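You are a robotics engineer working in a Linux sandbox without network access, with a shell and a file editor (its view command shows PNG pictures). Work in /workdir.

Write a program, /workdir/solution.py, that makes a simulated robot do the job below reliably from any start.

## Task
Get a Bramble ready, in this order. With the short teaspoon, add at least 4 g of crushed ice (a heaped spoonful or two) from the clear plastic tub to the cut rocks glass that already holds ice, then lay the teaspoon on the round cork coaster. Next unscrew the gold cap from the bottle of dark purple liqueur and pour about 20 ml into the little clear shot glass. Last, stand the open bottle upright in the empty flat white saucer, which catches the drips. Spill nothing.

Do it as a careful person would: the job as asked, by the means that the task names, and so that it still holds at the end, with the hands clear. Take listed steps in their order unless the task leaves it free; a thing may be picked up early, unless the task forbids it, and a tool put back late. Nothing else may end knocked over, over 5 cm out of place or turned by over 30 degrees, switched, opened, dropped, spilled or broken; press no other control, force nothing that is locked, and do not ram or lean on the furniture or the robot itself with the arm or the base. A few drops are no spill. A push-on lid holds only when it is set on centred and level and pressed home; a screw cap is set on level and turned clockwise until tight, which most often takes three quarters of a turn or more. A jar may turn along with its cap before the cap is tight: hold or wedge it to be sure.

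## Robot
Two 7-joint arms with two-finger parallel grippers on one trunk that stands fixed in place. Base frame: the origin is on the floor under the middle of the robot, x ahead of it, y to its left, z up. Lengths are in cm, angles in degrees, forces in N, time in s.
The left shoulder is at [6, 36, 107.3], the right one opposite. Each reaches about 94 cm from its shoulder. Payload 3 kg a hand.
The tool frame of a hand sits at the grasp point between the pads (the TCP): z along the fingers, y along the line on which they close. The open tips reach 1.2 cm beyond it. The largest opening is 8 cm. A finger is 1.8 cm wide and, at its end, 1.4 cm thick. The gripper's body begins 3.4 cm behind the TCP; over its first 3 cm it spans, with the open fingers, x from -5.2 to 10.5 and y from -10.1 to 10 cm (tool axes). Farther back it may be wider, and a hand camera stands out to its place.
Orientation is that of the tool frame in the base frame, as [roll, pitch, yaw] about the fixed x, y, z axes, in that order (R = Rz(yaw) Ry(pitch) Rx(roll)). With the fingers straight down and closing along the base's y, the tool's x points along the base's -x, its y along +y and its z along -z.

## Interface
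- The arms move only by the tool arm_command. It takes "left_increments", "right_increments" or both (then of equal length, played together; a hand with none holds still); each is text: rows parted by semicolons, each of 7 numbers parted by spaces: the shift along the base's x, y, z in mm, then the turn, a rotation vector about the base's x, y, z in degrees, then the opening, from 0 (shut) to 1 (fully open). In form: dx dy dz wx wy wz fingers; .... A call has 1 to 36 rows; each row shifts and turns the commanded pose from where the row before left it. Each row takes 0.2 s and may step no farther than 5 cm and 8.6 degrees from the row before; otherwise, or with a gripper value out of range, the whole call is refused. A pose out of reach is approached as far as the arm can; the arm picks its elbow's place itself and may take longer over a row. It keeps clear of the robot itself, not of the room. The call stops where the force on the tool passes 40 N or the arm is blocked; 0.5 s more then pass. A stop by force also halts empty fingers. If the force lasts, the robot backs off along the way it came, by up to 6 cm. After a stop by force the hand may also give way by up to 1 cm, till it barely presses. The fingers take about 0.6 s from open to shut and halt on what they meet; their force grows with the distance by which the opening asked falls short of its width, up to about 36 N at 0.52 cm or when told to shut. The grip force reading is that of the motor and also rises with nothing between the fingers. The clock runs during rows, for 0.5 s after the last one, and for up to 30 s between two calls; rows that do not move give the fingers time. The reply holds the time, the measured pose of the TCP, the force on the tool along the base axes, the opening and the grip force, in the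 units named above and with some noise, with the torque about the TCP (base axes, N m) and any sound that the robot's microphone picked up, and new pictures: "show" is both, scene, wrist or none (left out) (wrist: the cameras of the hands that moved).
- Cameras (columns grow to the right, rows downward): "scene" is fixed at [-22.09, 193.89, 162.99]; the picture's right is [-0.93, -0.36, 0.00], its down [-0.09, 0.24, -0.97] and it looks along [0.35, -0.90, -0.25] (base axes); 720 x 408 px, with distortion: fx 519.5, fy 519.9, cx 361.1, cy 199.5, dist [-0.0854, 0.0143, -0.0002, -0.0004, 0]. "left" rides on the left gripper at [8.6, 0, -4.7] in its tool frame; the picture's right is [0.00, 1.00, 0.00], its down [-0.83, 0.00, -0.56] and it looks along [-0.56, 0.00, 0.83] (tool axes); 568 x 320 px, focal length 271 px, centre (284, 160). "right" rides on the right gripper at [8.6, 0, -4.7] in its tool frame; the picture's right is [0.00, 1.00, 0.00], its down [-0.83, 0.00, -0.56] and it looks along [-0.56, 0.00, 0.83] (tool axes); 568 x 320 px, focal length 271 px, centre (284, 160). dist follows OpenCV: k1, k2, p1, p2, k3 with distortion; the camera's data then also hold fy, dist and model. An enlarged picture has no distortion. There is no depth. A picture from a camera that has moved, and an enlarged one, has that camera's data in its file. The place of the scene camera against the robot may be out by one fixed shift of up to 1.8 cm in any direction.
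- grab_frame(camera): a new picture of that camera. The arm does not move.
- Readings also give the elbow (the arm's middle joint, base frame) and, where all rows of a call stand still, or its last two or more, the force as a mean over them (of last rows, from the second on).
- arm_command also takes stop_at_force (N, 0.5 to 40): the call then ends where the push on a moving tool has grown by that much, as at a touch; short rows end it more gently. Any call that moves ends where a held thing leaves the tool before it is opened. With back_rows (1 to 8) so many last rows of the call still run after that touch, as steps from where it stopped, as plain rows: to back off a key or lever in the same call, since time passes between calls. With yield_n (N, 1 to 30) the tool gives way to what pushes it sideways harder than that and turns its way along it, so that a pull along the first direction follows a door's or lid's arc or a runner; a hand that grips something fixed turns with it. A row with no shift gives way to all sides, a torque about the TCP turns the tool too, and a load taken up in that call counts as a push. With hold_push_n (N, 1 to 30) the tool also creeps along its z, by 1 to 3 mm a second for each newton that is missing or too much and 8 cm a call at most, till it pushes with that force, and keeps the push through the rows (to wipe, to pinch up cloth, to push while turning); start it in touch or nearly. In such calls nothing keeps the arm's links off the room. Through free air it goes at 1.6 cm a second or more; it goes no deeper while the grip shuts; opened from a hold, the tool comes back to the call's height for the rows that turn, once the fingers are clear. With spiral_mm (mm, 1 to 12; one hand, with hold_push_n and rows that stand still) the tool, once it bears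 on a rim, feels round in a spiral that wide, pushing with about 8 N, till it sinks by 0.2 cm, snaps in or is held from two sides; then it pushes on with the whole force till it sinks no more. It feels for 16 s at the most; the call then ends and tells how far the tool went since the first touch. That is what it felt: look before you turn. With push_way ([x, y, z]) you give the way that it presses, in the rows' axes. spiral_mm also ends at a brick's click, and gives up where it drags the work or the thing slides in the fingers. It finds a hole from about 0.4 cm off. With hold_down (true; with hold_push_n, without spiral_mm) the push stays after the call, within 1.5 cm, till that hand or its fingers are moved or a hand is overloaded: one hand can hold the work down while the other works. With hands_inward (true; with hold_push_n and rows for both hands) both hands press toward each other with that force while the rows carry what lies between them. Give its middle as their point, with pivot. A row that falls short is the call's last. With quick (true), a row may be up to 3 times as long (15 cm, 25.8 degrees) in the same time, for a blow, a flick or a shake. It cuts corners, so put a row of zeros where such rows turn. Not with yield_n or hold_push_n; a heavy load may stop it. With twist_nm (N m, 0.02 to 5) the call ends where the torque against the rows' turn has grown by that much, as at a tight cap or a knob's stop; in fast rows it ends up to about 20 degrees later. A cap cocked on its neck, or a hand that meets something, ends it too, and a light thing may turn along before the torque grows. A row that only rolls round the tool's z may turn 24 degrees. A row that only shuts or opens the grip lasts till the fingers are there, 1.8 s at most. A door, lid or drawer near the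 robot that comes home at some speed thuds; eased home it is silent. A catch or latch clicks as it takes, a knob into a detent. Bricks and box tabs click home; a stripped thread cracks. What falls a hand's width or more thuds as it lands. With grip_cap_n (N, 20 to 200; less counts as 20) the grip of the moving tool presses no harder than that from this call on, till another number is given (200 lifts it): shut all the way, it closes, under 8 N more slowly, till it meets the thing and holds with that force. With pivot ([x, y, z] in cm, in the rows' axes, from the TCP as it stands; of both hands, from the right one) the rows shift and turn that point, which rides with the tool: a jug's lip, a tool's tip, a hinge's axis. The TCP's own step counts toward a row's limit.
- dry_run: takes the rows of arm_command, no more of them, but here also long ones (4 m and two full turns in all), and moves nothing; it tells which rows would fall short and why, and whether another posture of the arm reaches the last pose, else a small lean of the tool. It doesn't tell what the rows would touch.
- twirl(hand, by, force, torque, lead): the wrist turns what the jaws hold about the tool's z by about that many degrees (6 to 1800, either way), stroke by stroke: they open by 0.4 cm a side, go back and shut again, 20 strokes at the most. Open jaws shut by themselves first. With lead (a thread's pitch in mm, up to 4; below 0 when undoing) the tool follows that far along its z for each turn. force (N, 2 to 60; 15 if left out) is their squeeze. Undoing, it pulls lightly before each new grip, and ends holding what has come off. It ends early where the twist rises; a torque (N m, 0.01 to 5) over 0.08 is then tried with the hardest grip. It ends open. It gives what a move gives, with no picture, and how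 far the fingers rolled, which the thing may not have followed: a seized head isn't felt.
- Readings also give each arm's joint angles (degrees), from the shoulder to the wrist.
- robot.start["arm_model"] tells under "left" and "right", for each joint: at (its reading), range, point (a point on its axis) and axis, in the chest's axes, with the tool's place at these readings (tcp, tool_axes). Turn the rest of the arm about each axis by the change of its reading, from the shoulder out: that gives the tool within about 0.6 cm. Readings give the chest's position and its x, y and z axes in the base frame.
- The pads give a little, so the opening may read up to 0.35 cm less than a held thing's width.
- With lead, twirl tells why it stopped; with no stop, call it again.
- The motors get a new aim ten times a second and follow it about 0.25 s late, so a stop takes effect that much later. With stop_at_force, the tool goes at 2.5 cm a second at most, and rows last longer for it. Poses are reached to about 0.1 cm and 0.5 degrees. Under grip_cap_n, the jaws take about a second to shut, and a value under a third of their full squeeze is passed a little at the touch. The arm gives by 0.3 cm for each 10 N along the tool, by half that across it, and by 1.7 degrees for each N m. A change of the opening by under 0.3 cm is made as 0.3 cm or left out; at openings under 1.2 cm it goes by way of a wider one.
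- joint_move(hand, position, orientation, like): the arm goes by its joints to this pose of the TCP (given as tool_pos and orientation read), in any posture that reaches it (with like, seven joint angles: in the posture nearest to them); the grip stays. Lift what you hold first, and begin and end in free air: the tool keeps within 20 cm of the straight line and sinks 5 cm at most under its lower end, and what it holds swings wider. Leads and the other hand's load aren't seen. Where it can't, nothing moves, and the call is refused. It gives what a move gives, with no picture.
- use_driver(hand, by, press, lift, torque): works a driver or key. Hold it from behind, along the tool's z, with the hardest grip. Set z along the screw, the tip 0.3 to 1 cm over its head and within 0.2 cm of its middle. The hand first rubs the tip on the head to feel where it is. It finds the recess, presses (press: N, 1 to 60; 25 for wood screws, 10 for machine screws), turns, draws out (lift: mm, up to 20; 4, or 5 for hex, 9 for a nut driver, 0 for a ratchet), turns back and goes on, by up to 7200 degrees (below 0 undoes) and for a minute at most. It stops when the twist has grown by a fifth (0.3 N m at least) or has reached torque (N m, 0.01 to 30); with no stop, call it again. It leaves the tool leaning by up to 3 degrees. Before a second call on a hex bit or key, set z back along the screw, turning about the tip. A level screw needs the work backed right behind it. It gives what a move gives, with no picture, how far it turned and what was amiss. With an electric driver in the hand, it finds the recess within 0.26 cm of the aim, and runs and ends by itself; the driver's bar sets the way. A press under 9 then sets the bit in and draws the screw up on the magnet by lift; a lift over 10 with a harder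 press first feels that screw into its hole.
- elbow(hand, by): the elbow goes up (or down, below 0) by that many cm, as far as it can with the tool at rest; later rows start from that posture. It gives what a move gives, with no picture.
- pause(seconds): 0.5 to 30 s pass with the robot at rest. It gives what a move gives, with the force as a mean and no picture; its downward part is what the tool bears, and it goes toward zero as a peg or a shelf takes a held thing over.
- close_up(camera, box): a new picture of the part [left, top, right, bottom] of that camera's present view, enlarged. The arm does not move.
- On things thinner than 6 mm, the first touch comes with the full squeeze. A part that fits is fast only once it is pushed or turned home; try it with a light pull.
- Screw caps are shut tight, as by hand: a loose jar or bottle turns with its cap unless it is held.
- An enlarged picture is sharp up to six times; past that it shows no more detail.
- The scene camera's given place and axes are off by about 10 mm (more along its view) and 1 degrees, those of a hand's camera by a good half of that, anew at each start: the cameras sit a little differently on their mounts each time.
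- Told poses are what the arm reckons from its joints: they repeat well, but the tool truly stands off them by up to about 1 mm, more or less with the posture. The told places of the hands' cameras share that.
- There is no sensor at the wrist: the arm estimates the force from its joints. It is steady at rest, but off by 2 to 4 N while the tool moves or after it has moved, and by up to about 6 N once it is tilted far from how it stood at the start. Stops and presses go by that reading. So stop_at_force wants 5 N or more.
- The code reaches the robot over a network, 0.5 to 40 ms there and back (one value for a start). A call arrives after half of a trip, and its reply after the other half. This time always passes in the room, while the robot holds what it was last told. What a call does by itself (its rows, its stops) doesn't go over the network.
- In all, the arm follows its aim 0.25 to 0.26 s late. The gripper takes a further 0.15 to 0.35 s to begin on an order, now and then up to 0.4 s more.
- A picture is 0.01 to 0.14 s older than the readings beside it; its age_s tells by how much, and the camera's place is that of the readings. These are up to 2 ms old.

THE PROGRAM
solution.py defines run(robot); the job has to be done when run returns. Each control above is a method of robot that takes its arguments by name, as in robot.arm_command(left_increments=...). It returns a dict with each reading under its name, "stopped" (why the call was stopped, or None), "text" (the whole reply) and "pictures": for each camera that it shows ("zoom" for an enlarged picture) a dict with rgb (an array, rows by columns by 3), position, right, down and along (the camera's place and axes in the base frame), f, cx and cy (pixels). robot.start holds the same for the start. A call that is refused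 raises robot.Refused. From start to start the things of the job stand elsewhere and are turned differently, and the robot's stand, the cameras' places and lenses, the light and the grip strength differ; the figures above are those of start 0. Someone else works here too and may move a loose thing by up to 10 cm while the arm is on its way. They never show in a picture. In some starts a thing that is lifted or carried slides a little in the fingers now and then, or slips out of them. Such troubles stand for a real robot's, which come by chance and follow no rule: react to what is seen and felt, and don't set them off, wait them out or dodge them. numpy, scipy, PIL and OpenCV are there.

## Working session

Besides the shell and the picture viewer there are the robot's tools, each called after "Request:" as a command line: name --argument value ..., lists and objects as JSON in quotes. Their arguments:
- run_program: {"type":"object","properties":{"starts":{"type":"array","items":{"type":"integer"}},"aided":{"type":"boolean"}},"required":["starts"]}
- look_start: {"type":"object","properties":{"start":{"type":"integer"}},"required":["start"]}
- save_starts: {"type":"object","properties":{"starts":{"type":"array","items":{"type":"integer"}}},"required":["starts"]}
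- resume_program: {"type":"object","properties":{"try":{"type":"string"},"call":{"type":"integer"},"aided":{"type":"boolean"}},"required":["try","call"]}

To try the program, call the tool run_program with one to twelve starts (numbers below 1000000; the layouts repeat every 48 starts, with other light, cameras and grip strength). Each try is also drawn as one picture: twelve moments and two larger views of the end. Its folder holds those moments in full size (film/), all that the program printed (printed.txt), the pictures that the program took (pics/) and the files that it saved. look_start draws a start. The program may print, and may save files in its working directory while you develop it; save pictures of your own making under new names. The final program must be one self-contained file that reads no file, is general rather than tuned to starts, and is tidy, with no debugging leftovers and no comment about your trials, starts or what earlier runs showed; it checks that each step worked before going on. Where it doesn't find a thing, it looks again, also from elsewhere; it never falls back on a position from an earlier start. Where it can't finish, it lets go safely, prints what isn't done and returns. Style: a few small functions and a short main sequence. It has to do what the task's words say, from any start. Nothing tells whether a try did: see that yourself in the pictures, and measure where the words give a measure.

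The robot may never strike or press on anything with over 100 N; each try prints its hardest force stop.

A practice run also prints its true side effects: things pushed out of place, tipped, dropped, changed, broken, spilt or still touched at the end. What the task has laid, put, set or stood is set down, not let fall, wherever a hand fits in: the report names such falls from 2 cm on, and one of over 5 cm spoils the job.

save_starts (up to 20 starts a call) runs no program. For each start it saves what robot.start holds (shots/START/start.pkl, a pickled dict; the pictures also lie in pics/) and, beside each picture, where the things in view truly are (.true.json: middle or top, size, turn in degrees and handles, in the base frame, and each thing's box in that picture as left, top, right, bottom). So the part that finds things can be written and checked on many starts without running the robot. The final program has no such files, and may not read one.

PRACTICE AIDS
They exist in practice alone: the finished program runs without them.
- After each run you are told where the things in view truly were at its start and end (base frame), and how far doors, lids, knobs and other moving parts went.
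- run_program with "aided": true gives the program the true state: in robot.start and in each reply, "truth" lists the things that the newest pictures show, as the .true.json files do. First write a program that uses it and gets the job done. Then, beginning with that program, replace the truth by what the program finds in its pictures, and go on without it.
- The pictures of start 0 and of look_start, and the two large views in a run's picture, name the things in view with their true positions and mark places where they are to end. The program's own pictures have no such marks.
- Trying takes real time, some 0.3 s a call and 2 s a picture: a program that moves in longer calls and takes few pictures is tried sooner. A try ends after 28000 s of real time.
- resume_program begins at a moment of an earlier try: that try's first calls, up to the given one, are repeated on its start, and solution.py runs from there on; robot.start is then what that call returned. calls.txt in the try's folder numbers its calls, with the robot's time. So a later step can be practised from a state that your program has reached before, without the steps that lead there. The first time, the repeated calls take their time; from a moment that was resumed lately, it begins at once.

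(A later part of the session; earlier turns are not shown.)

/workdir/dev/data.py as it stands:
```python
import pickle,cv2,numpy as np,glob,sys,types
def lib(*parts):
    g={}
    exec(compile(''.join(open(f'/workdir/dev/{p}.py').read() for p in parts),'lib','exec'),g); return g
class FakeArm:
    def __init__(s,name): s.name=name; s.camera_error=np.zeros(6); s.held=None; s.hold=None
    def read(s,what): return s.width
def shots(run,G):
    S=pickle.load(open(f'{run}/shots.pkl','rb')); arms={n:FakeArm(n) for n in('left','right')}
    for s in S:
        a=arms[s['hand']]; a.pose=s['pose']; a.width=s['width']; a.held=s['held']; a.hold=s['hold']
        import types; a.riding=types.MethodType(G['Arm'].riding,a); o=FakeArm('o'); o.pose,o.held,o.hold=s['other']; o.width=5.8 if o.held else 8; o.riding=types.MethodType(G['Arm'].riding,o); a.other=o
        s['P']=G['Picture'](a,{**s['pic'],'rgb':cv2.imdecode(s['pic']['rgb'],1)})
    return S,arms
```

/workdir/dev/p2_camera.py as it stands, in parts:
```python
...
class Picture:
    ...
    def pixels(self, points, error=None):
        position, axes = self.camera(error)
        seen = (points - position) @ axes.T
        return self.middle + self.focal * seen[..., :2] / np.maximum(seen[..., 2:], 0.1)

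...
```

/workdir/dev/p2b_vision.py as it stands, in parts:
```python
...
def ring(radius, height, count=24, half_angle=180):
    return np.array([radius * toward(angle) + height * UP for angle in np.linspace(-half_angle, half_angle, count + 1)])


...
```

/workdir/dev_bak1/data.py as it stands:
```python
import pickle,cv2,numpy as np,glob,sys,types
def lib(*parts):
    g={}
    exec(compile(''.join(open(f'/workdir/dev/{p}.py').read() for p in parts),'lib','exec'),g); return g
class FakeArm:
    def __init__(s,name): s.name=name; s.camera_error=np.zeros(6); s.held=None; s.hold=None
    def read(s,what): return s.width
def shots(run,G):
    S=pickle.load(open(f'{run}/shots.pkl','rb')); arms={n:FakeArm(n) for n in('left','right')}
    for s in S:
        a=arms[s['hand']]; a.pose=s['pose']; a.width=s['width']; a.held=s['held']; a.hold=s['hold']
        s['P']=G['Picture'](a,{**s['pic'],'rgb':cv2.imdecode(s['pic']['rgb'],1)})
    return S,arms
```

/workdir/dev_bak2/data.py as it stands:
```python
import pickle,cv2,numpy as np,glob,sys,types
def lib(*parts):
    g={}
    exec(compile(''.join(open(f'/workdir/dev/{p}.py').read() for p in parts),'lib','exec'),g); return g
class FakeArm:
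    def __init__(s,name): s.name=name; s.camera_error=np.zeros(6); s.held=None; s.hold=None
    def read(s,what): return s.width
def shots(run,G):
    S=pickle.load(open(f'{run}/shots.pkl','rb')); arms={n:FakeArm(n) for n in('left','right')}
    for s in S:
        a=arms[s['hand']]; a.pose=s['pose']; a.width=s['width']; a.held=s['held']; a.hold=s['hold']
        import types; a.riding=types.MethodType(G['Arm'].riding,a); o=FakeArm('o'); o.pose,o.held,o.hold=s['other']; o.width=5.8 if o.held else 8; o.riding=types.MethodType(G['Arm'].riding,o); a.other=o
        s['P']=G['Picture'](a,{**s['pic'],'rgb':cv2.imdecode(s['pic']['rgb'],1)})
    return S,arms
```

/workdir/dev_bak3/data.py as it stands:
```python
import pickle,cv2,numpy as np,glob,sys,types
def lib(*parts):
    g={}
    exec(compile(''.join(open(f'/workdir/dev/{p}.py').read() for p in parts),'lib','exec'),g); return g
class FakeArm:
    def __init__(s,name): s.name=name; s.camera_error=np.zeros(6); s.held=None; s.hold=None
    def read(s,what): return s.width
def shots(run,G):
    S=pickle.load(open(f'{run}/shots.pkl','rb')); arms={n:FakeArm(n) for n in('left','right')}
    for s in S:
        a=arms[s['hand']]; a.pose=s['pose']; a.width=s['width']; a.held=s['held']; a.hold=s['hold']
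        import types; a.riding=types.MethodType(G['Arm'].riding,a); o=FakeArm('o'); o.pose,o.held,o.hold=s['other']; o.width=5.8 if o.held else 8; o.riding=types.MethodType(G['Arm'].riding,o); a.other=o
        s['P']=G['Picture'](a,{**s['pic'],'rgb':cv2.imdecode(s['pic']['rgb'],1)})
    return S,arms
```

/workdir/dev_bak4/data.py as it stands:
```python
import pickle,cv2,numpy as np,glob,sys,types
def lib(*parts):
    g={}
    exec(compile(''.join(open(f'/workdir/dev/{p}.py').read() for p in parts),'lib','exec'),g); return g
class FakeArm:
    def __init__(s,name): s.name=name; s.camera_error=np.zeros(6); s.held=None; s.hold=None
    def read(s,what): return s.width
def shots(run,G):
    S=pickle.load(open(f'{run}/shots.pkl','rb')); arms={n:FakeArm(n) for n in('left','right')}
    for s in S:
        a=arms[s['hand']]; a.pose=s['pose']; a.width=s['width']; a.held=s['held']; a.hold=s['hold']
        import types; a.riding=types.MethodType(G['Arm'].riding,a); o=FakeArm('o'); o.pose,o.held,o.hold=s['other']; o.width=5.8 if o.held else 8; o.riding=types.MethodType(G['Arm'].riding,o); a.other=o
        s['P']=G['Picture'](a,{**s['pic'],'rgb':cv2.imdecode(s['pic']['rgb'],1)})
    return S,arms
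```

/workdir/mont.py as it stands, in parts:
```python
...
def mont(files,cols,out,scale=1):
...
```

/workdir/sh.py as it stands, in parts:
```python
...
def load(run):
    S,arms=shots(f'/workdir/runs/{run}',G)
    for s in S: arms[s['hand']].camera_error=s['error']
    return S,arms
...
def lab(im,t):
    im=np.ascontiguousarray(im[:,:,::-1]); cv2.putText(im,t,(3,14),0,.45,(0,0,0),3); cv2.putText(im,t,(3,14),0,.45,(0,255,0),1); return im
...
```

Request:
run_program --starts '[27,29,30,31,2,5,8,9]' --aided true

```text
start 27: the program ran to its end; ended at 397 s after 306 calls; force stops 0; side effects: none; picture: runs/035_start27/film.png
truly, at the start (base frame, cm): teaspoon middle [55.3, 13.8, 90.7], turned 54.0 degrees; ice tub middle [72.0, 20.0, 94.3], turned 90.0 degrees; cut rocks glass middle [72.3, 1.0, 94.8], turned 69.0 degrees; spare coaster middle [57.2, 28.9, 90.3], turned -41.0 degrees; blackberry liqueur bottle middle [74.2, -17.5, 101.1], turned -5.0 degrees; shot glass middle [62.9, -14.5, 93.0], turned -22.0 degrees; lemon slice dish middle [63.7, -35.7, 90.9], turned 14.0 degrees; lid middle [74.2, -17.5, 111.6], turned -5.0 degrees
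truly, at the end (base frame, cm): teaspoon middle [57.3, 29.5, 91.2], turned -101.0 degrees; ice tub middle [72.0, 20.0, 94.3], turned 90.0 degrees; cut rocks glass middle [72.3, 1.0, 94.8], turned 69.0 degrees; spare coaster middle [57.2, 28.9, 90.3], turned -41.0 degrees; blackberry liqueur bottle middle [63.7, -35.8, 101.6], turned 19.0 degrees; shot glass middle [62.9, -14.5, 93.0], turned -22.0 degrees; lemon slice dish middle [63.7, -35.7, 90.9], turned 14.0 degrees
truly, parts that move: top bar drawer unit drawer slides from 0 (shut) to 475 (open) mm: 0 at the start, 0 to 0 on the way, 0 at the end
= survey 0-60 cpu 34 roc 0.2 coa 0.1 bot 0.1 sho 0.2 sau 0.2 tub 0.1 tea 0.2 board 83
= add_ice 60-168 cpu 13 ice 2.4-6.4 1.33 0.26 1.19 0.24
= uncap 194-255 cpu 4 cap [-0.   0.2  0.1] 0.83
= pour 278-367 cpu 13 85.8:0 86.3:2 86.3:3 86.3:8 86.3:9 86.3:11 86.3:12 86.3:14 86.3:15 86.7:15 86.7:17 87.1:18 87.1:22 82.0:24
Done: the ice is in, and 24 ml are poured.
end 397 real 842

start 29: the program ran to its end; ended at 383 s after 306 calls; force stops 0; side effects: none; picture: runs/035_start29/film.png
truly, at the start (base frame, cm): teaspoon middle [46.3, 34.2, 90.7], turned -75.0 degrees; ice tub middle [67.0, 30.0, 94.3], turned 90.0 degrees; cut rocks glass middle [65.6, 9.2, 94.8], turned 153.0 degrees; spare coaster middle [58.7, 49.4, 90.3], turned -173.0 degrees; blackberry liqueur bottle middle [67.6, -15.9, 101.1], turned 131.0 degrees; shot glass middle [50.6, 2.7, 93.0], turned -29.0 degrees; lemon slice dish middle [60.5, -31.5, 90.9], turned 67.0 degrees; lid middle [67.6, -15.9, 111.6], turned 131.0 degrees; steel shaker middle [84.5, -22.5, 99.8], turned 90.0 degrees
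truly, at the end (base frame, cm): teaspoon middle [58.6, 50.2, 91.2], turned -80.0 degrees; ice tub middle [67.0, 30.0, 94.3], turned 90.0 degrees; cut rocks glass middle [65.6, 9.2, 94.8], turned 153.0 degrees; spare coaster middle [58.7, 49.4, 90.3], turned -173.0 degrees; blackberry liqueur bottle middle [60.2, -31.2, 101.6], turned 112.0 degrees; shot glass middle [50.6, 2.7, 93.0], turned -29.0 degrees; lemon slice dish middle [60.5, -31.5, 90.9], turned 67.0 degrees; lemon half middle [53.0, -70.0, 94.0], turned 140.0 degrees; lemon half middle [59.0, -61.5, 94.0], turned -170.0 degrees
truly, parts that move: top bar drawer unit drawer slides from 0 (shut) to 475 (open) mm: 0 at the start, 0 to 0 on the way, 0 at the end
= survey 0-60 cpu 35 roc 0.0 coa 0.0 bot 0.1 sho 0.1 sau 0.1 tub 0.1 tea 0.1 board 84
= add_ice 60-165 cpu 14 ice 2.6-6.4 1.50 0.28 1.43 0.29
= uncap 191-249 cpu 4 cap [-0.   0.  -0.1] 0.84
= pour 271-352 cpu 13 86.8:0 87.2:3 87.2:5 87.2:7 87.2:9 87.2:10 87.2:11 87.7:13 87.7:16 87.7:18 87.7:20 82.6:20
  sight bottle right True miss 0.8/0 ['0.66'] shot 81 t 371.3
Done: the ice is in, and 20 ml are poured.
end 383 real 813

start 30: the program ran to its end; ended at 390 s after 304 calls; force stops 0; side effects: none; picture: runs/035_start30/film.png
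truly, at the start (base frame, cm): teaspoon middle [55.2, 20.6, 90.7], turned 23.0 degrees; ice tub middle [72.0, 25.0, 94.3], turned 90.0 degrees; cut rocks glass middle [62.5, 4.8, 94.8], turned -118.0 degrees; spare coaster middle [56.5, 33.7, 90.3], turned 89.0 degrees; blackberry liqueur bottle middle [71.6, -17.5, 101.1], turned 7.0 degrees; shot glass middle [60.0, -5.0, 93.0], turned 90.0 degrees; lemon slice dish middle [58.7, -31.9, 90.9], turned -160.0 degrees; lid middle [71.6, -17.5, 111.6], turned 7.0 degrees
truly, at the end (base frame, cm): teaspoon middle [56.7, 34.5, 91.2], turned -100.0 degrees; ice tub middle [72.0, 25.0, 94.3], turned 90.0 degrees; cut rocks glass middle [62.5, 4.8, 94.8], turned -118.0 degrees; spare coaster middle [56.5, 33.7, 90.3], turned 89.0 degrees; blackberry liqueur bottle middle [58.4, -31.9, 101.6], turned 33.0 degrees; shot glass middle [60.0, -5.0, 93.0], turned 90.0 degrees; lemon slice dish middle [58.7, -31.9, 90.9], turned -160.0 degrees; lemon half middle [58.0, -75.0, 94.0], turned 140.0 degrees
truly, parts that move: top bar drawer unit drawer slides from 0 (shut) to 475 (open) mm: 0 at the start, 0 to 0 on the way, 0 at the end
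= survey 0-57 cpu 31 roc 0.1 coa 0.2 bot 0.1 sho 0.1 sau 0.1 tub 0.1 tea 0.1 board 85
= add_ice 57-171 cpu 14 ice 2.6-6.4 1.09 0.27 1.48 0.64
= uncap 196-257 cpu 4 cap [ 0.1 -0.  -0. ] 0.80
= pour 279-360 cpu 12 85.7:0 85.7:11 85.7:4 86.1:6 86.1:9 86.1:12 86.1:14 86.1:15 86.1:17 86.1:18 86.1:19 86.6:19 86.6:21 81.8:23
  sight bottle right True miss 1.2/0 ['0.70'] shot 80 t 378.8
Done: the ice is in, and 23 ml are poured.
end 390 real 875

start 31: the program ran to its end; ended at 419 s after 330 calls; force stops 0; side effects: none; picture: runs/035_start31/film.png
truly, at the start (base frame, cm): teaspoon middle [53.2, 21.5, 90.7], turned 67.0 degrees; ice tub middle [72.0, 25.0, 94.3], turned 90.0 degrees; cut rocks glass middle [66.3, 9.6, 94.8], turned -88.0 degrees; spare coaster middle [56.0, 40.7, 90.3], turned 37.0 degrees; blackberry liqueur bottle middle [52.0, -1.5, 101.1], turned 156.0 degrees; shot glass middle [61.5, -6.9, 93.0], turned -102.0 degrees; lemon slice dish middle [69.1, -36.4, 90.9], turned -61.0 degrees; lid middle [52.0, -1.5, 111.6], turned 156.0 degrees; steel shaker middle [89.5, -27.5, 99.8], turned 90.0 degrees; spirit measure middle [84.5, -17.5, 95.4], turned 90.0 degrees; bar spoon middle [81.6, -34.5, 91.4], turned 91.0 degrees
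truly, at the end (base frame, cm): teaspoon middle [56.5, 41.2, 91.2], turned -101.0 degrees; ice tub middle [72.0, 25.0, 94.3], turned 90.0 degrees; cut rocks glass middle [66.3, 9.6, 94.8], turned -88.0 degrees; spare coaster middle [56.3, 40.7, 90.3], turned 36.0 degrees; blackberry liqueur bottle middle [69.2, -36.0, 101.6], turned -170.0 degrees; shot glass middle [61.5, -6.9, 93.0], turned -102.0 degrees; lemon slice dish middle [69.1, -36.4, 90.9], turned -61.0 degrees; lemon half middle [58.0, -75.0, 94.0], turned 140.0 degrees
truly, parts that move: top bar drawer unit drawer slides from 0 (shut) to 475 (open) mm: 0 at the start, 0 to 0 on the way, 0 at the end
= survey 0-60 cpu 33 roc 0.0 coa 0.1 bot 0.1 sho 0.1 sau 0.1 tub 0.2 tea 0.2 board 83
= add_ice 60-201 cpu 21 ice 2.8-6.8 0.95 0.23 0.97 0.22 0.94 0.21
= uncap 226-281 cpu 5 cap [ 0.1 -0.1  0. ] 0.86
  refit neck False off [-0.1  0.  -0. ] -0 -> [-0.1  0.  -0. ] -0 w 5.85 shot 46 0.32
= pour 305-387 cpu 12 87.1:0 87.1:3 87.1:7 87.1:9 87.1:11 87.1:11 87.6:14 87.6:16 87.6:18 87.6:20 82.6:21
Done: the ice is in, and 21 ml are poured.
end 419 real 858

start 2: the program ran to its end; ended at 387 s after 308 calls; force stops 0; side effects: none; picture: runs/035_start2/film.png
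truly, at the start (base frame, cm): teaspoon middle [59.9, 22.0, 90.7], turned -90.0 degrees; ice tub middle [77.0, 30.0, 94.3], turned 90.0 degrees; cut rocks glass middle [71.2, 9.9, 94.8], turned 172.0 degrees; spare coaster middle [58.8, 42.8, 90.3], turned 101.0 degrees; blackberry liqueur bottle middle [57.2, -6.3, 101.1], turned -95.0 degrees; shot glass middle [69.1, -0.4, 93.0], turned 55.0 degrees; lemon slice dish middle [68.3, -23.8, 90.9], turned 7.0 degrees; lid middle [57.2, -6.3, 111.6], turned -95.0 degrees
truly, at the end (base frame, cm): teaspoon middle [58.8, 43.4, 91.2], turned -80.0 degrees; ice tub middle [77.0, 30.0, 94.3], turned 90.0 degrees; cut rocks glass middle [71.2, 9.9, 94.8], turned 172.0 degrees; spare coaster middle [58.8, 42.8, 90.3], turned 101.0 degrees; blackberry liqueur bottle middle [68.0, -23.3, 101.6], turned -110.0 degrees; shot glass middle [69.1, -0.4, 93.0], turned 55.0 degrees; lemon slice dish middle [68.3, -23.8, 90.9], turned 7.0 degrees
truly, parts that move: top bar drawer unit drawer slides from 0 (shut) to 475 (open) mm: 0 at the start, 0 to 0 on the way, 0 at the end
= survey 0-60 cpu 33 roc 0.2 coa 0.2 bot 0.2 sho 0.1 sau 0.2 tub 0.2 tea 0.3 board 85
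  refit empty bowl True off [-0.8  0.  -0.4] 7 -> [-0.  -0.  -0.1] 0 w 0.55 shot 21 0.70
= add_ice 60-166 cpu 14 ice 2.8-6.6 1.44 0.45 1.40 0.52
= uncap 190-248 cpu 5 cap [ 0.   0.  -0.2] 0.85
= pour 271-358 cpu 13 87.3:0 87.7:2 87.7:7 87.7:9 87.7:11 87.7:13 87.7:14 87.7:16 87.7:18 87.7:18 88.2:18 88.1:20 83.4:21
  sight bottle right True miss 0.8/0 ['0.60', '0.57'] shot 82 t 376.6
Done: the ice is in, and 21 ml are poured.
end 387 real 846

start 5: the program ran to its end; ended at 399 s after 305 calls; force stops 7, the hardest at 56 N; side effects: liqueur is still touched; picture: runs/035_start5/film.png
truly, at the start (base frame, cm): teaspoon middle [48.9, 21.9, 90.7], turned 149.0 degrees; ice tub middle [67.0, 20.0, 94.3], turned 90.0 degrees; cut rocks glass middle [64.4, 2.1, 94.8], turned 146.0 degrees; spare coaster middle [58.6, 36.8, 90.3], turned -115.0 degrees; blackberry liqueur bottle middle [50.0, -17.7, 101.1], turned -164.0 degrees; shot glass middle [56.5, -7.9, 93.0], turned -162.0 degrees; lemon slice dish middle [54.8, -42.8, 90.9], turned -60.0 degrees; lid middle [50.0, -17.7, 111.6], turned -164.0 degrees
truly, at the end (base frame, cm): teaspoon middle [58.3, 37.3, 91.2], turned -60.0 degrees; ice tub middle [67.0, 20.0, 94.3], turned 90.0 degrees; cut rocks glass middle [64.4, 2.1, 94.8], turned 146.0 degrees; spare coaster middle [58.6, 36.8, 90.3], turned -115.0 degrees; blackberry liqueur bottle middle [49.7, -1.6, 101.3], turned 175.0 degrees; shot glass middle [56.5, -7.9, 93.0], turned -162.0 degrees; lemon slice dish middle [54.8, -42.8, 90.9], turned -60.0 degrees; lid middle [50.2, -0.4, 111.7], turned 175.0 degrees; spirit measure middle [79.5, -22.5, 95.4], turned 90.0 degrees; bar mat middle [88.8, 13.0, 90.5],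 turned 90.0 degrees
ersist', 'uncap', 'follow']
Setback: the right arm did not get there: stopped in row 3 (right hand): the force on the tool passed its limit at 42 N (the readings are from after the stop); the commanded pose is now the measured one.
  stop: arm_command stopped in row 3 (right hand): the force on the tool passed its limit at 46 N (the readings are from after the stop); the commanded pose is now the measured one t 268.1 ['persist', 'uncap', 'follow']
Setback: the right arm did not get there: stopped in row 3 (right hand): the force on the tool passed its limit at 46 N (the readings are from after the stop); the commanded pose is now the measured one.
  stop: arm_command stopped in row 2 (right hand): the force on the tool passed its limit at 56 N (the readings are from after the stop); the commanded pose is now the measured one t 326.2 ['persist', 'uncap', 'follow']
Setback: the right arm did not get there: stopped in row 2 (right hand): the force on the tool passed its limit at 56 N (the readings are from after the stop); the commanded pose is now the measured one.
  stop: arm_command stopped in row 5 (right hand): the force on the tool passed its limit at 51 N (the readings are from after the stop); the commanded pose is now the measured one t 336.2 ['persist', 'uncap', 'follow']
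Setback: the right arm did not get there: stopped in row 5 (right hand): the force on the tool passed its limit at 51 N (the readings are from after the stop); the commanded pose is now the measured one.
  stop: arm_command stopped in row 2 (right hand): the force on the tool passed its limit at 45 N (the readings are from after the stop); the commanded pose is now the measured one t 342.8 ['persist', 'uncap', 'follow']
Setback: the right arm did not get there: stopped in row 2 (right hand): the force on the tool passed its limit at 45 N (the readings are from after the stop); the commanded pose is now the measured one.
  stop: arm_command stopped in row 2 (right hand): the force on the tool passed its limit at 45 N (the readings are from after the stop); the commanded pose is now the measured one t 390.9 ['persist', 'uncap', 'follow']
Setback: the right arm did not get there: stopped in row 2 (right hand): the force on the tool passed its limit at 45 N (the readings are from after the stop); the commanded pose is now the measured one.
= uncap 236-391 cpu 35
Not done: unscrewing the cap, putting the cap down, pouring the liqueur, standing the bottle in the saucer.
end 399 real 736

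start 8: the program ran to its end; ended at 553 s after 402 calls; force stops 0; side effects: none; picture: runs/035_start8/film.png
truly, at the start (base frame, cm): teaspoon middle [46.9, -29.2, 90.7], turned -168.0 degrees; ice tub middle [65.0, -36.8, 94.3], turned 45.0 degrees; cut rocks glass middle [47.7, -46.3, 94.8], turned 54.0 degrees; spare coaster middle [63.1, -14.2, 90.3], turned -33.0 degrees; blackberry liqueur bottle middle [25.2, -52.3, 101.1], turned -161.0 degrees; shot glass middle [37.2, -44.1, 93.0], turned -124.0 degrees; lemon slice dish middle [9.0, -83.3, 90.9], turned -159.0 degrees; lid middle [25.2, -52.3, 111.6], turned -161.0 degrees; spirit measure middle [43.8, -75.7, 95.4], turned 45.0 degrees; steel shaker middle [40.3, -86.3, 99.8], turned 45.0 degrees
truly, at the end (base frame, cm): teaspoon middle [63.5, -13.3, 91.2], turned -100.0 degrees; ice tub middle [65.0, -36.8, 94.3], turned 45.0 degrees; cut rocks glass middle [47.7, -46.3, 94.8], turned 54.0 degrees; spare coaster middle [63.2, -14.3, 90.3], turned -33.0 degrees; blackberry liqueur bottle middle [9.4, -82.9, 101.6], turned -50.0 degrees; shot glass middle [37.2, -44.1, 93.0], turned -124.0 degrees; lemon slice dish middle [9.0, -83.3, 90.9], turned -159.0 degrees; spirit measure middle [43.8, -75.7, 95.4], turned 45.0 degrees; steel shaker middle [40.3, -86.3, 99.8], turned 45.0 degrees
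truly, parts that move: top bar drawer unit drawer slides from 0 (shut) to 475 (open) mm: 0 at the start, 0 to 0 on the way, 0 at the end
  sight teaspoon right False miss 5.9/168 ['0.12', '0.42'] shot 8 t 60.9
= survey 0-70 cpu 33 roc 0.2 coa 0.1 bot 0.1 sho 0.0 sau 0.1 tub 0.3 tea 0.3 board 85
  sight teaspoon right True miss 1.2/3 ['0.54', '0.43'] shot 14 t 89.5
  sight teaspoon right True miss 1.6/1 ['0.57', '0.38'] shot 15 t 101.0
  stop: arm_command stopped in row 7 (right hand): the held thing left the tool; the commanded pose is now the measured one t 167.2 ['add_ice', 'take_spoon', 'follow']
Setback: the right arm did not get there: stopped in row 7 (right hand): the held thing left the tool; the commanded pose is now the measured one.
= add_ice 70-296 cpu 44 ice 2.6-6.4 ice 2.8-6.6 0.92 0.14 0.93 0.14
= uncap 320-383 cpu 3 cap [-0.1  0.1 -0. ] 0.89
Setback: the left arm has no clear way.
  refit neck False off [-0.2 -0.1 -1.2] 1 -> [-0.2 -0.1 -1.2] 1 w 5.78 shot 51 0.12
= pour 428-514 cpu 14 85.5:0 85.7:7 85.7:3 85.9:3 86.1:5 86.1:7 86.1:11 86.1:13 86.1:15 86.1:15 86.1:18 86.1:18 86.3:18 86.7:19 86.7:21 82.0:22
Done: the ice is in, and 22 ml are poured.
end 553 real 1063

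start 9: the program ran to its end; ended at 497 s after 377 calls; force stops 0; side effects: none; picture: runs/035_start9/film.png
truly, at the start (base frame, cm): teaspoon middle [61.6, 29.8, 90.7], turned 148.0 degrees; ice tub middle [77.0, 25.0, 94.3], turned 90.0 degrees; cut rocks glass middle [72.2, 3.7, 94.8], turned 178.0 degrees; spare coaster middle [69.5, 43.7, 90.3], turned -93.0 degrees; blackberry liqueur bottle middle [58.2, -16.5, 101.1], turned -162.0 degrees; shot glass middle [69.8, -6.3, 93.0], turned -101.0 degrees; lemon slice dish middle [61.2, -46.2, 90.9], turned 59.0 degrees; lid middle [58.2, -16.5, 111.6], turned -162.0 degrees; spirit measure middle [89.5, -17.5, 95.4], turned 90.0 degrees; steel shaker middle [94.5, -27.5, 99.8], turned 90.0 degrees
truly, at the end (base frame, cm): teaspoon middle [69.4, 44.4, 91.2], turned -81.0 degrees; ice tub middle [77.0, 25.0, 94.3], turned 90.0 degrees; cut rocks glass middle [72.2, 3.7, 94.8], turned 178.0 degrees; spare coaster middle [69.5, 43.7, 90.3], turned -93.0 degrees; blackberry liqueur bottle middle [61.1, -46.1, 101.6], turned 152.0 degrees; shot glass middle [69.8, -6.3, 93.0], turned -101.0 degrees; lemon slice dish middle [61.2, -46.2, 90.9], turned 59.0 degrees
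truly, parts that move: top bar drawer unit drawer slides from 0 (shut) to 475 (open) mm: 0 at the start, 0 to 0 on the way, 0 at the end
= survey 0-54 cpu 29 roc 0.2 coa 0.0 bot 0.1 sho 0.0 sau 0.1 tub 0.1 tea 0.3 board 85
  ** MOVED teaspoon [61.6 29.8 90.7] -> [64.1 23.  90.7] yaw 148.0 153.0 tilt 5 t 80.3 82.0
  sight teaspoon left True miss 0.4/6 ['0.12', '0.44'] shot 14 t 88.5
Setback: the teaspoon has been moved.
= add_ice 54-261 cpu 36 ice 2.6-6.4 ice 2.6-6.4 1.34 0.27 1.26 0.33
= uncap 286-354 cpu 4 cap [-0.1 -0.  -0. ] 0.82
= pour 377-464 cpu 11 81.3:0 86.2:7 86.1:3 86.1:6 86.1:6 86.6:7 86.5:11 86.6:14 86.6:15 86.6:17 87.1:18 87.1:22 82.3:23
Done: the ice is in, and 23 ml are poured.
end 497 real 992
```

```bash
cd /workdir; grep -n "== uncap" -A22 runs/035_start5/log.txt | cut -c1-230; python3 - <<'E'
from sh import *
S,_=load('035_start5'); idx=[i for i,s in enumerate(S) if s['time']>230]
for i in idx[:9]:
    s=S[i]; t=s['truth']['bottle']; print(i,s['time'],s['hand'],s['pose'][0],s['pose'][1][:,2],s['q'],s['who'][-3:],t['centre'],t['tilt'], 'other',s['other'][0][0],s['other'][1])
E
awk '$2>236 && $2<280' runs/035_start5/calls.txt | tr '\n' ';'
```

```text
33:== uncap 236.1 call 158
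34-  sight bottle right True miss 0.2/0 ['0.72'] shot 35 t 242.8
35-  sight bottle right True miss 0.1/0 ['0.79'] shot 36 t 244.1
36-  sight bottle right True miss 0.0/0 ['0.63'] shot 37 t 245.1
37-  stop: arm_command stopped in row 3 (right hand): the force on the tool passed its limit at 46 N (the readings are from after the stop); the commanded pose is now the measured one t 255.3 ['persist', 'uncap', 'follow']
38-  stop: arm_command stopped in row 3 (right hand): the force on the tool passed its limit at 42 N (the readings are from after the stop); the commanded pose is now the measured one t 261.9 ['persist', 'uncap', 'follow']
39-  stop: arm_command stopped in row 3 (right hand): the force on the tool passed its limit at 46 N (the readings are from after the stop); the commanded pose is now the measured one t 268.1 ['persist', 'uncap', 'follow']
40-  sight rocks glass left True miss 0.1/0 ['0.75'] shot 38 t 274.6
41-  sight coaster left True miss 0.2/0 ['0.74'] shot 39 t 283.4
42-  sight shot glass left True miss 0.1/0 ['0.70'] shot 40 t 292.0
43-  sight saucer left True miss 0.0/0 ['0.95'] shot 41 t 303.4
44-  sight tub left True miss 0.3/0 ['0.83'] shot 42 t 308.3
45-  sight teaspoon left True miss 0.3/2 ['0.50', '0.50'] shot 43 t 315.2
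46-  stop: arm_command stopped in row 2 (right hand): the force on the tool passed its limit at 56 N (the readings are from after the stop); the commanded pose is now the measured one t 326.2 ['persist', 'uncap', 'follow']
47-  stop: arm_command stopped in row 5 (right hand): the force on the tool passed its limit at 51 N (the readings are from after the stop); the commanded pose is now the measured one t 336.2 ['persist', 'uncap', 'follow']
48-  stop: arm_command stopped in row 2 (right hand): the force on the tool passed its limit at 45 N (the readings are from after the stop); the commanded pose is now the measured one t 342.8 ['persist', 'uncap', 'follow']
49-  sight rocks glass left True miss 0.1/0 ['0.75'] shot 44 t 349.4
50-  sight coaster left True miss 0.2/0 ['0.78'] shot 45 t 358.5
51-  sight shot glass left True miss 0.1/0 ['0.72'] shot 46 t 364.0
52-  sight saucer left True miss 0.2/0 ['0.95'] shot 47 t 371.5
53-  sight tub left True miss 0.1/0 ['0.76'] shot 48 t 375.8
54-  sight teaspoon left True miss 0.5/2 ['0.51', '0.51'] shot 49 t 382.1
55-  stop: arm_command stopped in row 2 (right hand): the force on the tool passed its limit at 45 N (the readings are from after the stop); the commanded pose is now the measured one t 390.9 ['persist', 'uncap', 'follow']
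35 242.8 right [ 49.98 -27.07 108.35] [ 0.    1.   -0.03] [-11.7   0.1  -5.1 138.1  76.   99.6  40.3] ['uncap', 'take_bottle', 'approach'] [50.0, -17.7, 101.1] 0 other [ 40.41  60.16 131.98] None
36 244.1 right [ 50.13 -22.88 105.21] [-0.    1.   -0.04] [ -8.6   2.6  -2.1 140.   80.3  94.9  36.8] ['uncap', 'take_bottle', 'approach'] [50.0, -17.7, 101.1] 0 other [ 40.43  60.12 131.99] None
37 245.1 right [ 49.97 -20.64 104.35] [-0.    1.   -0.04] [ -7.    3.   -0.5 140.9  82.7  92.7  35.8] ['uncap', 'take_bottle', 'approach'] [50.0, -17.7, 101.1] 0 other [ 40.44  60.12 131.99] None
38 274.6 left [ 65.15   3.44 115.46] [ 0.06  0.1  -0.99] [ 27.2  22.    4.6  76.5  -8.7  81.6 -86.9] ['persist', 'recover', 'find'] [49.9, -3.3, 101.3] 6 other [ 50.05  -2.8  102.8 ] bottle
39 283.4 left [ 57.12  35.86 110.89] [-0.11 -0.06 -0.99] [  0.9  -4.1  -2.  116.5   3.6  73.8  28.1] ['persist', 'recover', 'find'] [49.9, -3.4, 101.3] 5 other [ 50.09  -2.87 102.79] bottle
40 292.0 left [ 58.11  -7.95 113.63] [ 0.12  0.   -0.99] [  24.2   20.6   21.1   83.8  -12.7   72.3 -133.1] ['persist', 'recover', 'find'] [49.9, -3.4, 101.3] 5 other [ 50.08  -2.85 102.79] bottle
41 303.4 left [ 54.97 -10.1  120.63] [ 0.   -0.47 -0.88] [ 21.6   9.8  18.3  93.3  21.1  60.7 -58.6] ['persist', 'recover', 'find'] [49.9, -3.4, 101.3] 6 other [ 50.1   -2.85 102.79] bottle
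42 308.3 left [ 68.33  20.71 114.89] [ 0.11  0.06 -0.99] [  10.7   11.6    5.    93.4   -6.5   70.3 -132.4] ['persist', 'recover', 'find'] [49.9, -3.4, 101.3] 6 other [ 50.11  -2.85 102.79] bottle
43 315.2 left [ 56.74  38.22 111.33] [-0.1   0.06 -0.99] [  3.3  -5.   -4.5 117.   -4.   74.  -30.1] ['persist', 'recover', 'find'] [49.9, -3.4, 101.3] 5 other [ 50.08  -2.84 102.79] bottle
158 236.1 s arm_command;159 236.9 s joint_move;160 236.9 s dry_run;161 237.6 s arm_command;162 238.3 s arm_command;163 241.5 s joint_move;164 241.5 s dry_run;165 242.8 s arm_command;166 242.8 s grab_frame;167 244.1 s arm_command;168 244.1 s grab_frame;169 245.1 s arm_command;170 245.1 s grab_frame;171 248.0 s arm_command;172 249.6 s arm_command;173 251.4 s dry_run;174 254.3 s arm_command;175 255.3 s arm_command;176 256.2 s joint_move;177 256.2 s dry_run;178 256.9 s arm_command;179 257.6 s joint_move;180 257.6 s dry_run;181 258.4 s arm_command;182 259.9 s dry_run;183 260.8 s arm_command;184 261.9 s arm_command;185 262.7 s joint_move;186 262.7 s dry_run;187 263.4 s arm_command;188 264.2 s joint_move;189 264.2 s dry_run;190 264.9 s arm_command;191 266.1 s dry_run;192 267.0 s arm_command;193 268.1 s arm_command;194 268.9 s joint_move;195 268.9 s dry_run;196 269.6 s arm_command;197 273.5 s joint_move;198 273.5 s dry_run;199 274.6 s arm_command;200 274.6 s grab_frame;201 275.1 s dry_run;202 276.9 s arm_command;
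```

View /workdir/runs/035_start5/film.png

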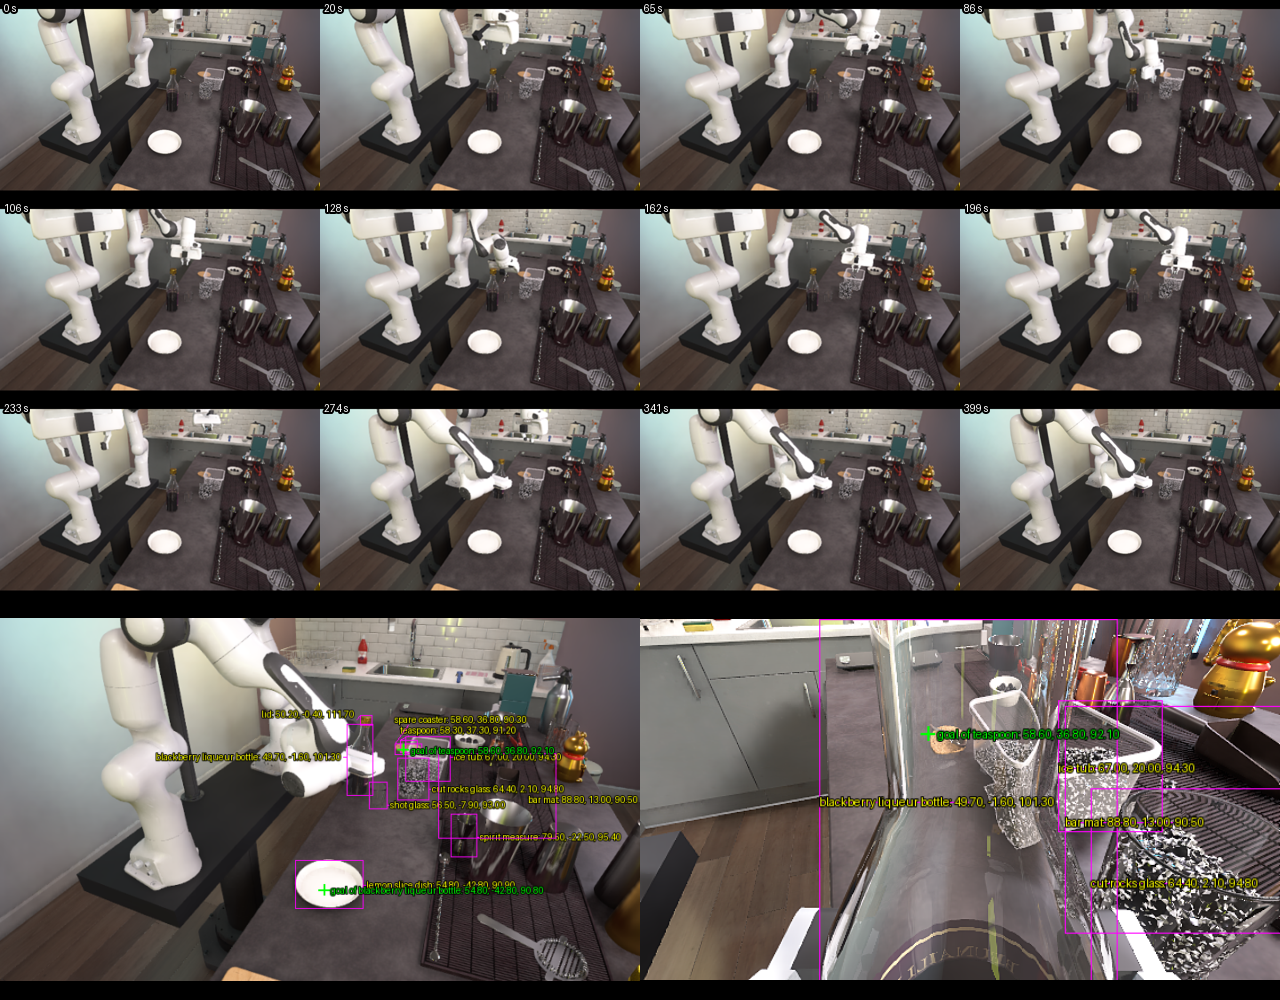

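```bash
cd /workdir; cat > t85.py <<'E'
import pickle,glob,numpy as np
np.set_printoptions(precision=1,suppress=True,linewidth=200)
for d in sorted(glob.glob('runs/0*/shots.pkl')):
    try: S=pickle.load(open(d,'rb'))
    except Exception as e: continue
    out=[];last=None
    for i,s in enumerate(S):
        if 'other' not in s or 'bottle' not in s['seen']: continue
        if s['held']=='bottle': (p,R),hold=s['pose'],s['hold']
        elif s['other'][1]=='bottle': (p,R),_,hold=s['other']
        else: continue
        t=s['truth']['bottle']; c=R.T@(np.array(t['centre'])-p); tl=t['tilt']-np.degrees(np.arccos(min(1,(R@hold[1])[2,2])))
        if last is None or np.linalg.norm(c-last[0])>.35 or abs(tl-last[1])>2.5: out.append(f"[{i} {s['tag']} t{s['time']:.0f} {c} {tl:.0f} tilt{t['tilt']}]"); last=(c,tl)
    if out: print(d.split('/')[1],*out[:7])
E
python3 t85.py
```

```text
013_start0 [15 cap t136 [2.  0.1 0.2] -0 tilt0]
016_start12 [32 check bottle t169 [ 1.8 -0.   0.2] 0 tilt0] [33 check bottle t178 [1.3 0.  0.3] -0 tilt0]
016_start21 [29 check bottle t134 [1.8 0.  0.2] 0 tilt0]
016_start3 [32 check bottle t159 [ 1.8 -0.   0.3] 0 tilt0]
016_start8 [29 check bottle t135 [1.8 0.  0.2] 0 tilt0]
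018_start0 [59 reach_for_cap t296 [1.8 0.1 0.3] 0 tilt1]
018_start8 [50 reach_for_cap t268 [1.8 0.  0.2] -0 tilt0] [113 wall_brightness t396 [1.8 0.  0.7] -1 tilt86] [115 find t424 [ 1.1 -0.1  0.7] 1 tilt1] [121 find t481 [ 0.7 -0.   0.7] -0 tilt0]
019_start10 [36 reach_for_cap t235 [ 1.9 -0.   0.4] 1 tilt1]
019_start2 [34 reach_for_cap t191 [ 1.8 -0.   0.1] -0 tilt0]
019_start5 [34 reach_for_cap t186 [1.8 0.  0.4] -0 tilt0]
019_start8 [45 reach_for_cap t289 [1.8 0.  0.3] -0 tilt0] [111 find t446 [1.4 0.  0.4] 1 tilt1]
019_start9 [36 reach_for_cap t225 [ 1.9 -0.   0.2] -0 tilt0]
020_start1 [36 reach_for_cap t225 [ 1.8 -0.  -0.2] -0 tilt0]
020_start10 [85 reach_for_cap t761 [ 1.8 -0.   0.3] -0 tilt0] [90 trickle t858 [ 1.7 -0.   0.2] -8 tilt66] [194 trickle t987 [1.7 0.  0.2] -19 tilt55] [288 find t1084 [ 1.7 -0.   0.3] -2 tilt9] [296 find t1142 [1.7 0.  0.3] -19 tilt51] [375 find t1239 [ 1.7 -0.   0.3] 19 tilt19] [376 find t1256 [ 1.7 -0.   0.3] -19 tilt51]
020_start11 [35 reach_for_cap t205 [ 1.7 -0.   0.3] 2 tilt2]
020_start12 [66 reach_for_cap t433 [1.8 0.1 0.3] -0 tilt0]
020_start28 [54 reach_for_cap t316 [ 2.  -0.1  0.4] -0 tilt0]
020_start3 [36 reach_for_cap t222 [ 1.8  0.  -0.5] 1 tilt1]
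020_start6 [39 reach_for_cap t248 [1.9 0.  0.2] -0 tilt0]
020_start7 [37 reach_for_cap t213 [ 1.8  0.  -0.4] -0 tilt0]
023_start10 [36 reach_for_cap t254 [ 1.9 -0.   0.5] -0 tilt0] [41 trickle t355 [1.9 0.  0.5] -11 tilt63] [185 find t558 [1.9 0.  0.4] 10 tilt10] [186 find t575 [1.9 0.  0.4] -11 tilt59] [289 find t697 [1.9 0.  0.5] 11 tilt11] [297 find t765 [ 1.9 -0.   0.4] -11 tilt59] [299 trickle t776 [1.9 0.  0.4] -1 tilt73]
023_start13 [34 reach_for_cap t203 [1.8 0.  0.2] -0 tilt0] [101 find t372 [1.5 0.1 0.5] 1 tilt1]
023_start21 [34 reach_for_cap t215 [ 1.9 -0.   0.1] -0 tilt0]
023_start26 [45 reach_for_cap t319 [1.8 0.1 0.4] -0 tilt0]
023_start28 [49 reach_for_cap t296 [ 1.8 -0.   0.4] -0 tilt0]
023_start4 [36 reach_for_cap t251 [1.8 0.  0.2] -0 tilt0]
023_start6 [36 reach_for_cap t251 [ 1.8 -0.   0.2] -0 tilt0]
025_start0 [34 reach_for_cap t206 [1.9 0.  0.3] -0 tilt0]
025_start10 [36 reach_for_cap t244 [ 1.8 -0.   0.4] 1 tilt1]
025_start11 [40 reach_for_cap t244 [ 1.9 -0.   0.5] -0 tilt0]
025_start12 [42 reach_for_cap t289 [ 1.5 -0.   0.4] -0 tilt0]
025_start14 [38 reach_for_cap t253 [1.9 0.1 0.3] -0 tilt0]
025_start15 [60 reach_for_cap t424 [1.8 0.  0.5] -0 tilt0]
025_start16 [39 reach_for_cap t258 [ 1.8 -0.   0.3] -0 tilt0]
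025_start17 [39 reach_for_cap t257 [ 1.9 -0.1  0.3] -0 tilt0]
030_start18 [35 reach_for_cap t205 [ 1.8 -0.   0.3] -0 tilt0] [66 trickle t323 [ 1.4 -0.   0.2] -4 tilt82] [86 find t359 [ 1.5 -0.   0.4] 4 tilt4]
030_start19 [45 reach_for_cap t297 [ 1.8 -0.   0. ] -0 tilt0]
030_start20 [35 reach_for_cap t219 [ 1.8 -0.   0.1] -0 tilt0]
030_start22 [38 reach_for_cap t266 [ 1.8 -0.1  0.1] -0 tilt0]
030_start23 [35 reach_for_cap t203 [1.8 0.  0.4] -0 tilt0] [79 find t408 [ 2.4  0.1 -0.4] 2 tilt2]
030_start24 [38 reach_for_cap t262 [ 1.9 -0.1  0.3] -0 tilt0]
030_start25 [35 reach_for_cap t211 [ 1.9 -0.   0.3] -0 tilt0]
030_start26 [40 reach_for_cap t279 [1.8 0.  0.3] -0 tilt0]
035_start2 [35 reach_for_cap t215 [ 1.9 -0.  -0.2] -0 tilt0]
035_start27 [35 reach_for_cap t221 [1.8 0.  0.1] -0 tilt0]
035_start29 [35 reach_for_cap t216 [ 1.8 -0.   0.3] -0 tilt0]
035_start30 [35 reach_for_cap t223 [ 1.7 -0.  -0.1] -0 tilt0]
035_start31 [42 reach_for_cap t251 [1.8 0.  0.2] -0 tilt0]
035_start5 [38 find t275 [-1.5  0.  -0.5] 5 tilt6] [44 find t349 [-1.2  0.  -0.5] 7 tilt7]
035_start8 [47 reach_for_cap t350 [ 0.6 -0.   0.4] 1 tilt1] [49 find t434 [0.2 0.  0.4] 1 tilt1] [50 find t459 [-0.4  0.   0.4] 1 tilt71]
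035_start9 [44 reach_for_cap t312 [1.8 0.  0.4] -0 tilt0]
```

```bash
cd /workdir; cat > t86.py <<'E'
from sh import *
ims=[]
def neck(s,P):
    (p,R),_,hold=s['other'] if s['held']!='bottle' else (s['pose'],0,s['hold']); pos,ax=p+R@hold[0],R@hold[1]
    im=P.rgb.copy()
    for x,y in P.pixels(pos+np.vstack([ring(1.15,22.3,12),ring(1.55,20.4,12)])@ax.T): cv2.circle(im,(int(x),int(y)),1,(0,255,0),-1)
    return im[::-1,::-1]
for run,idx in (('035_start31',(46,47,60)),('035_start8',(51,52,80)),('030_start18',(39,41,70)),('016_start12',(32,33)),('016_start3',(32,))):
    S,_=load(run)
    for i in idx: ims.append(lab(neck(S[i],S[i]['P']),f"{run} {i} {S[i]['tag']} {S[i]['hand']}"))
mont(ims,3,'v/a.png')
E
python3 t86.py
```

```text
(no output)
```

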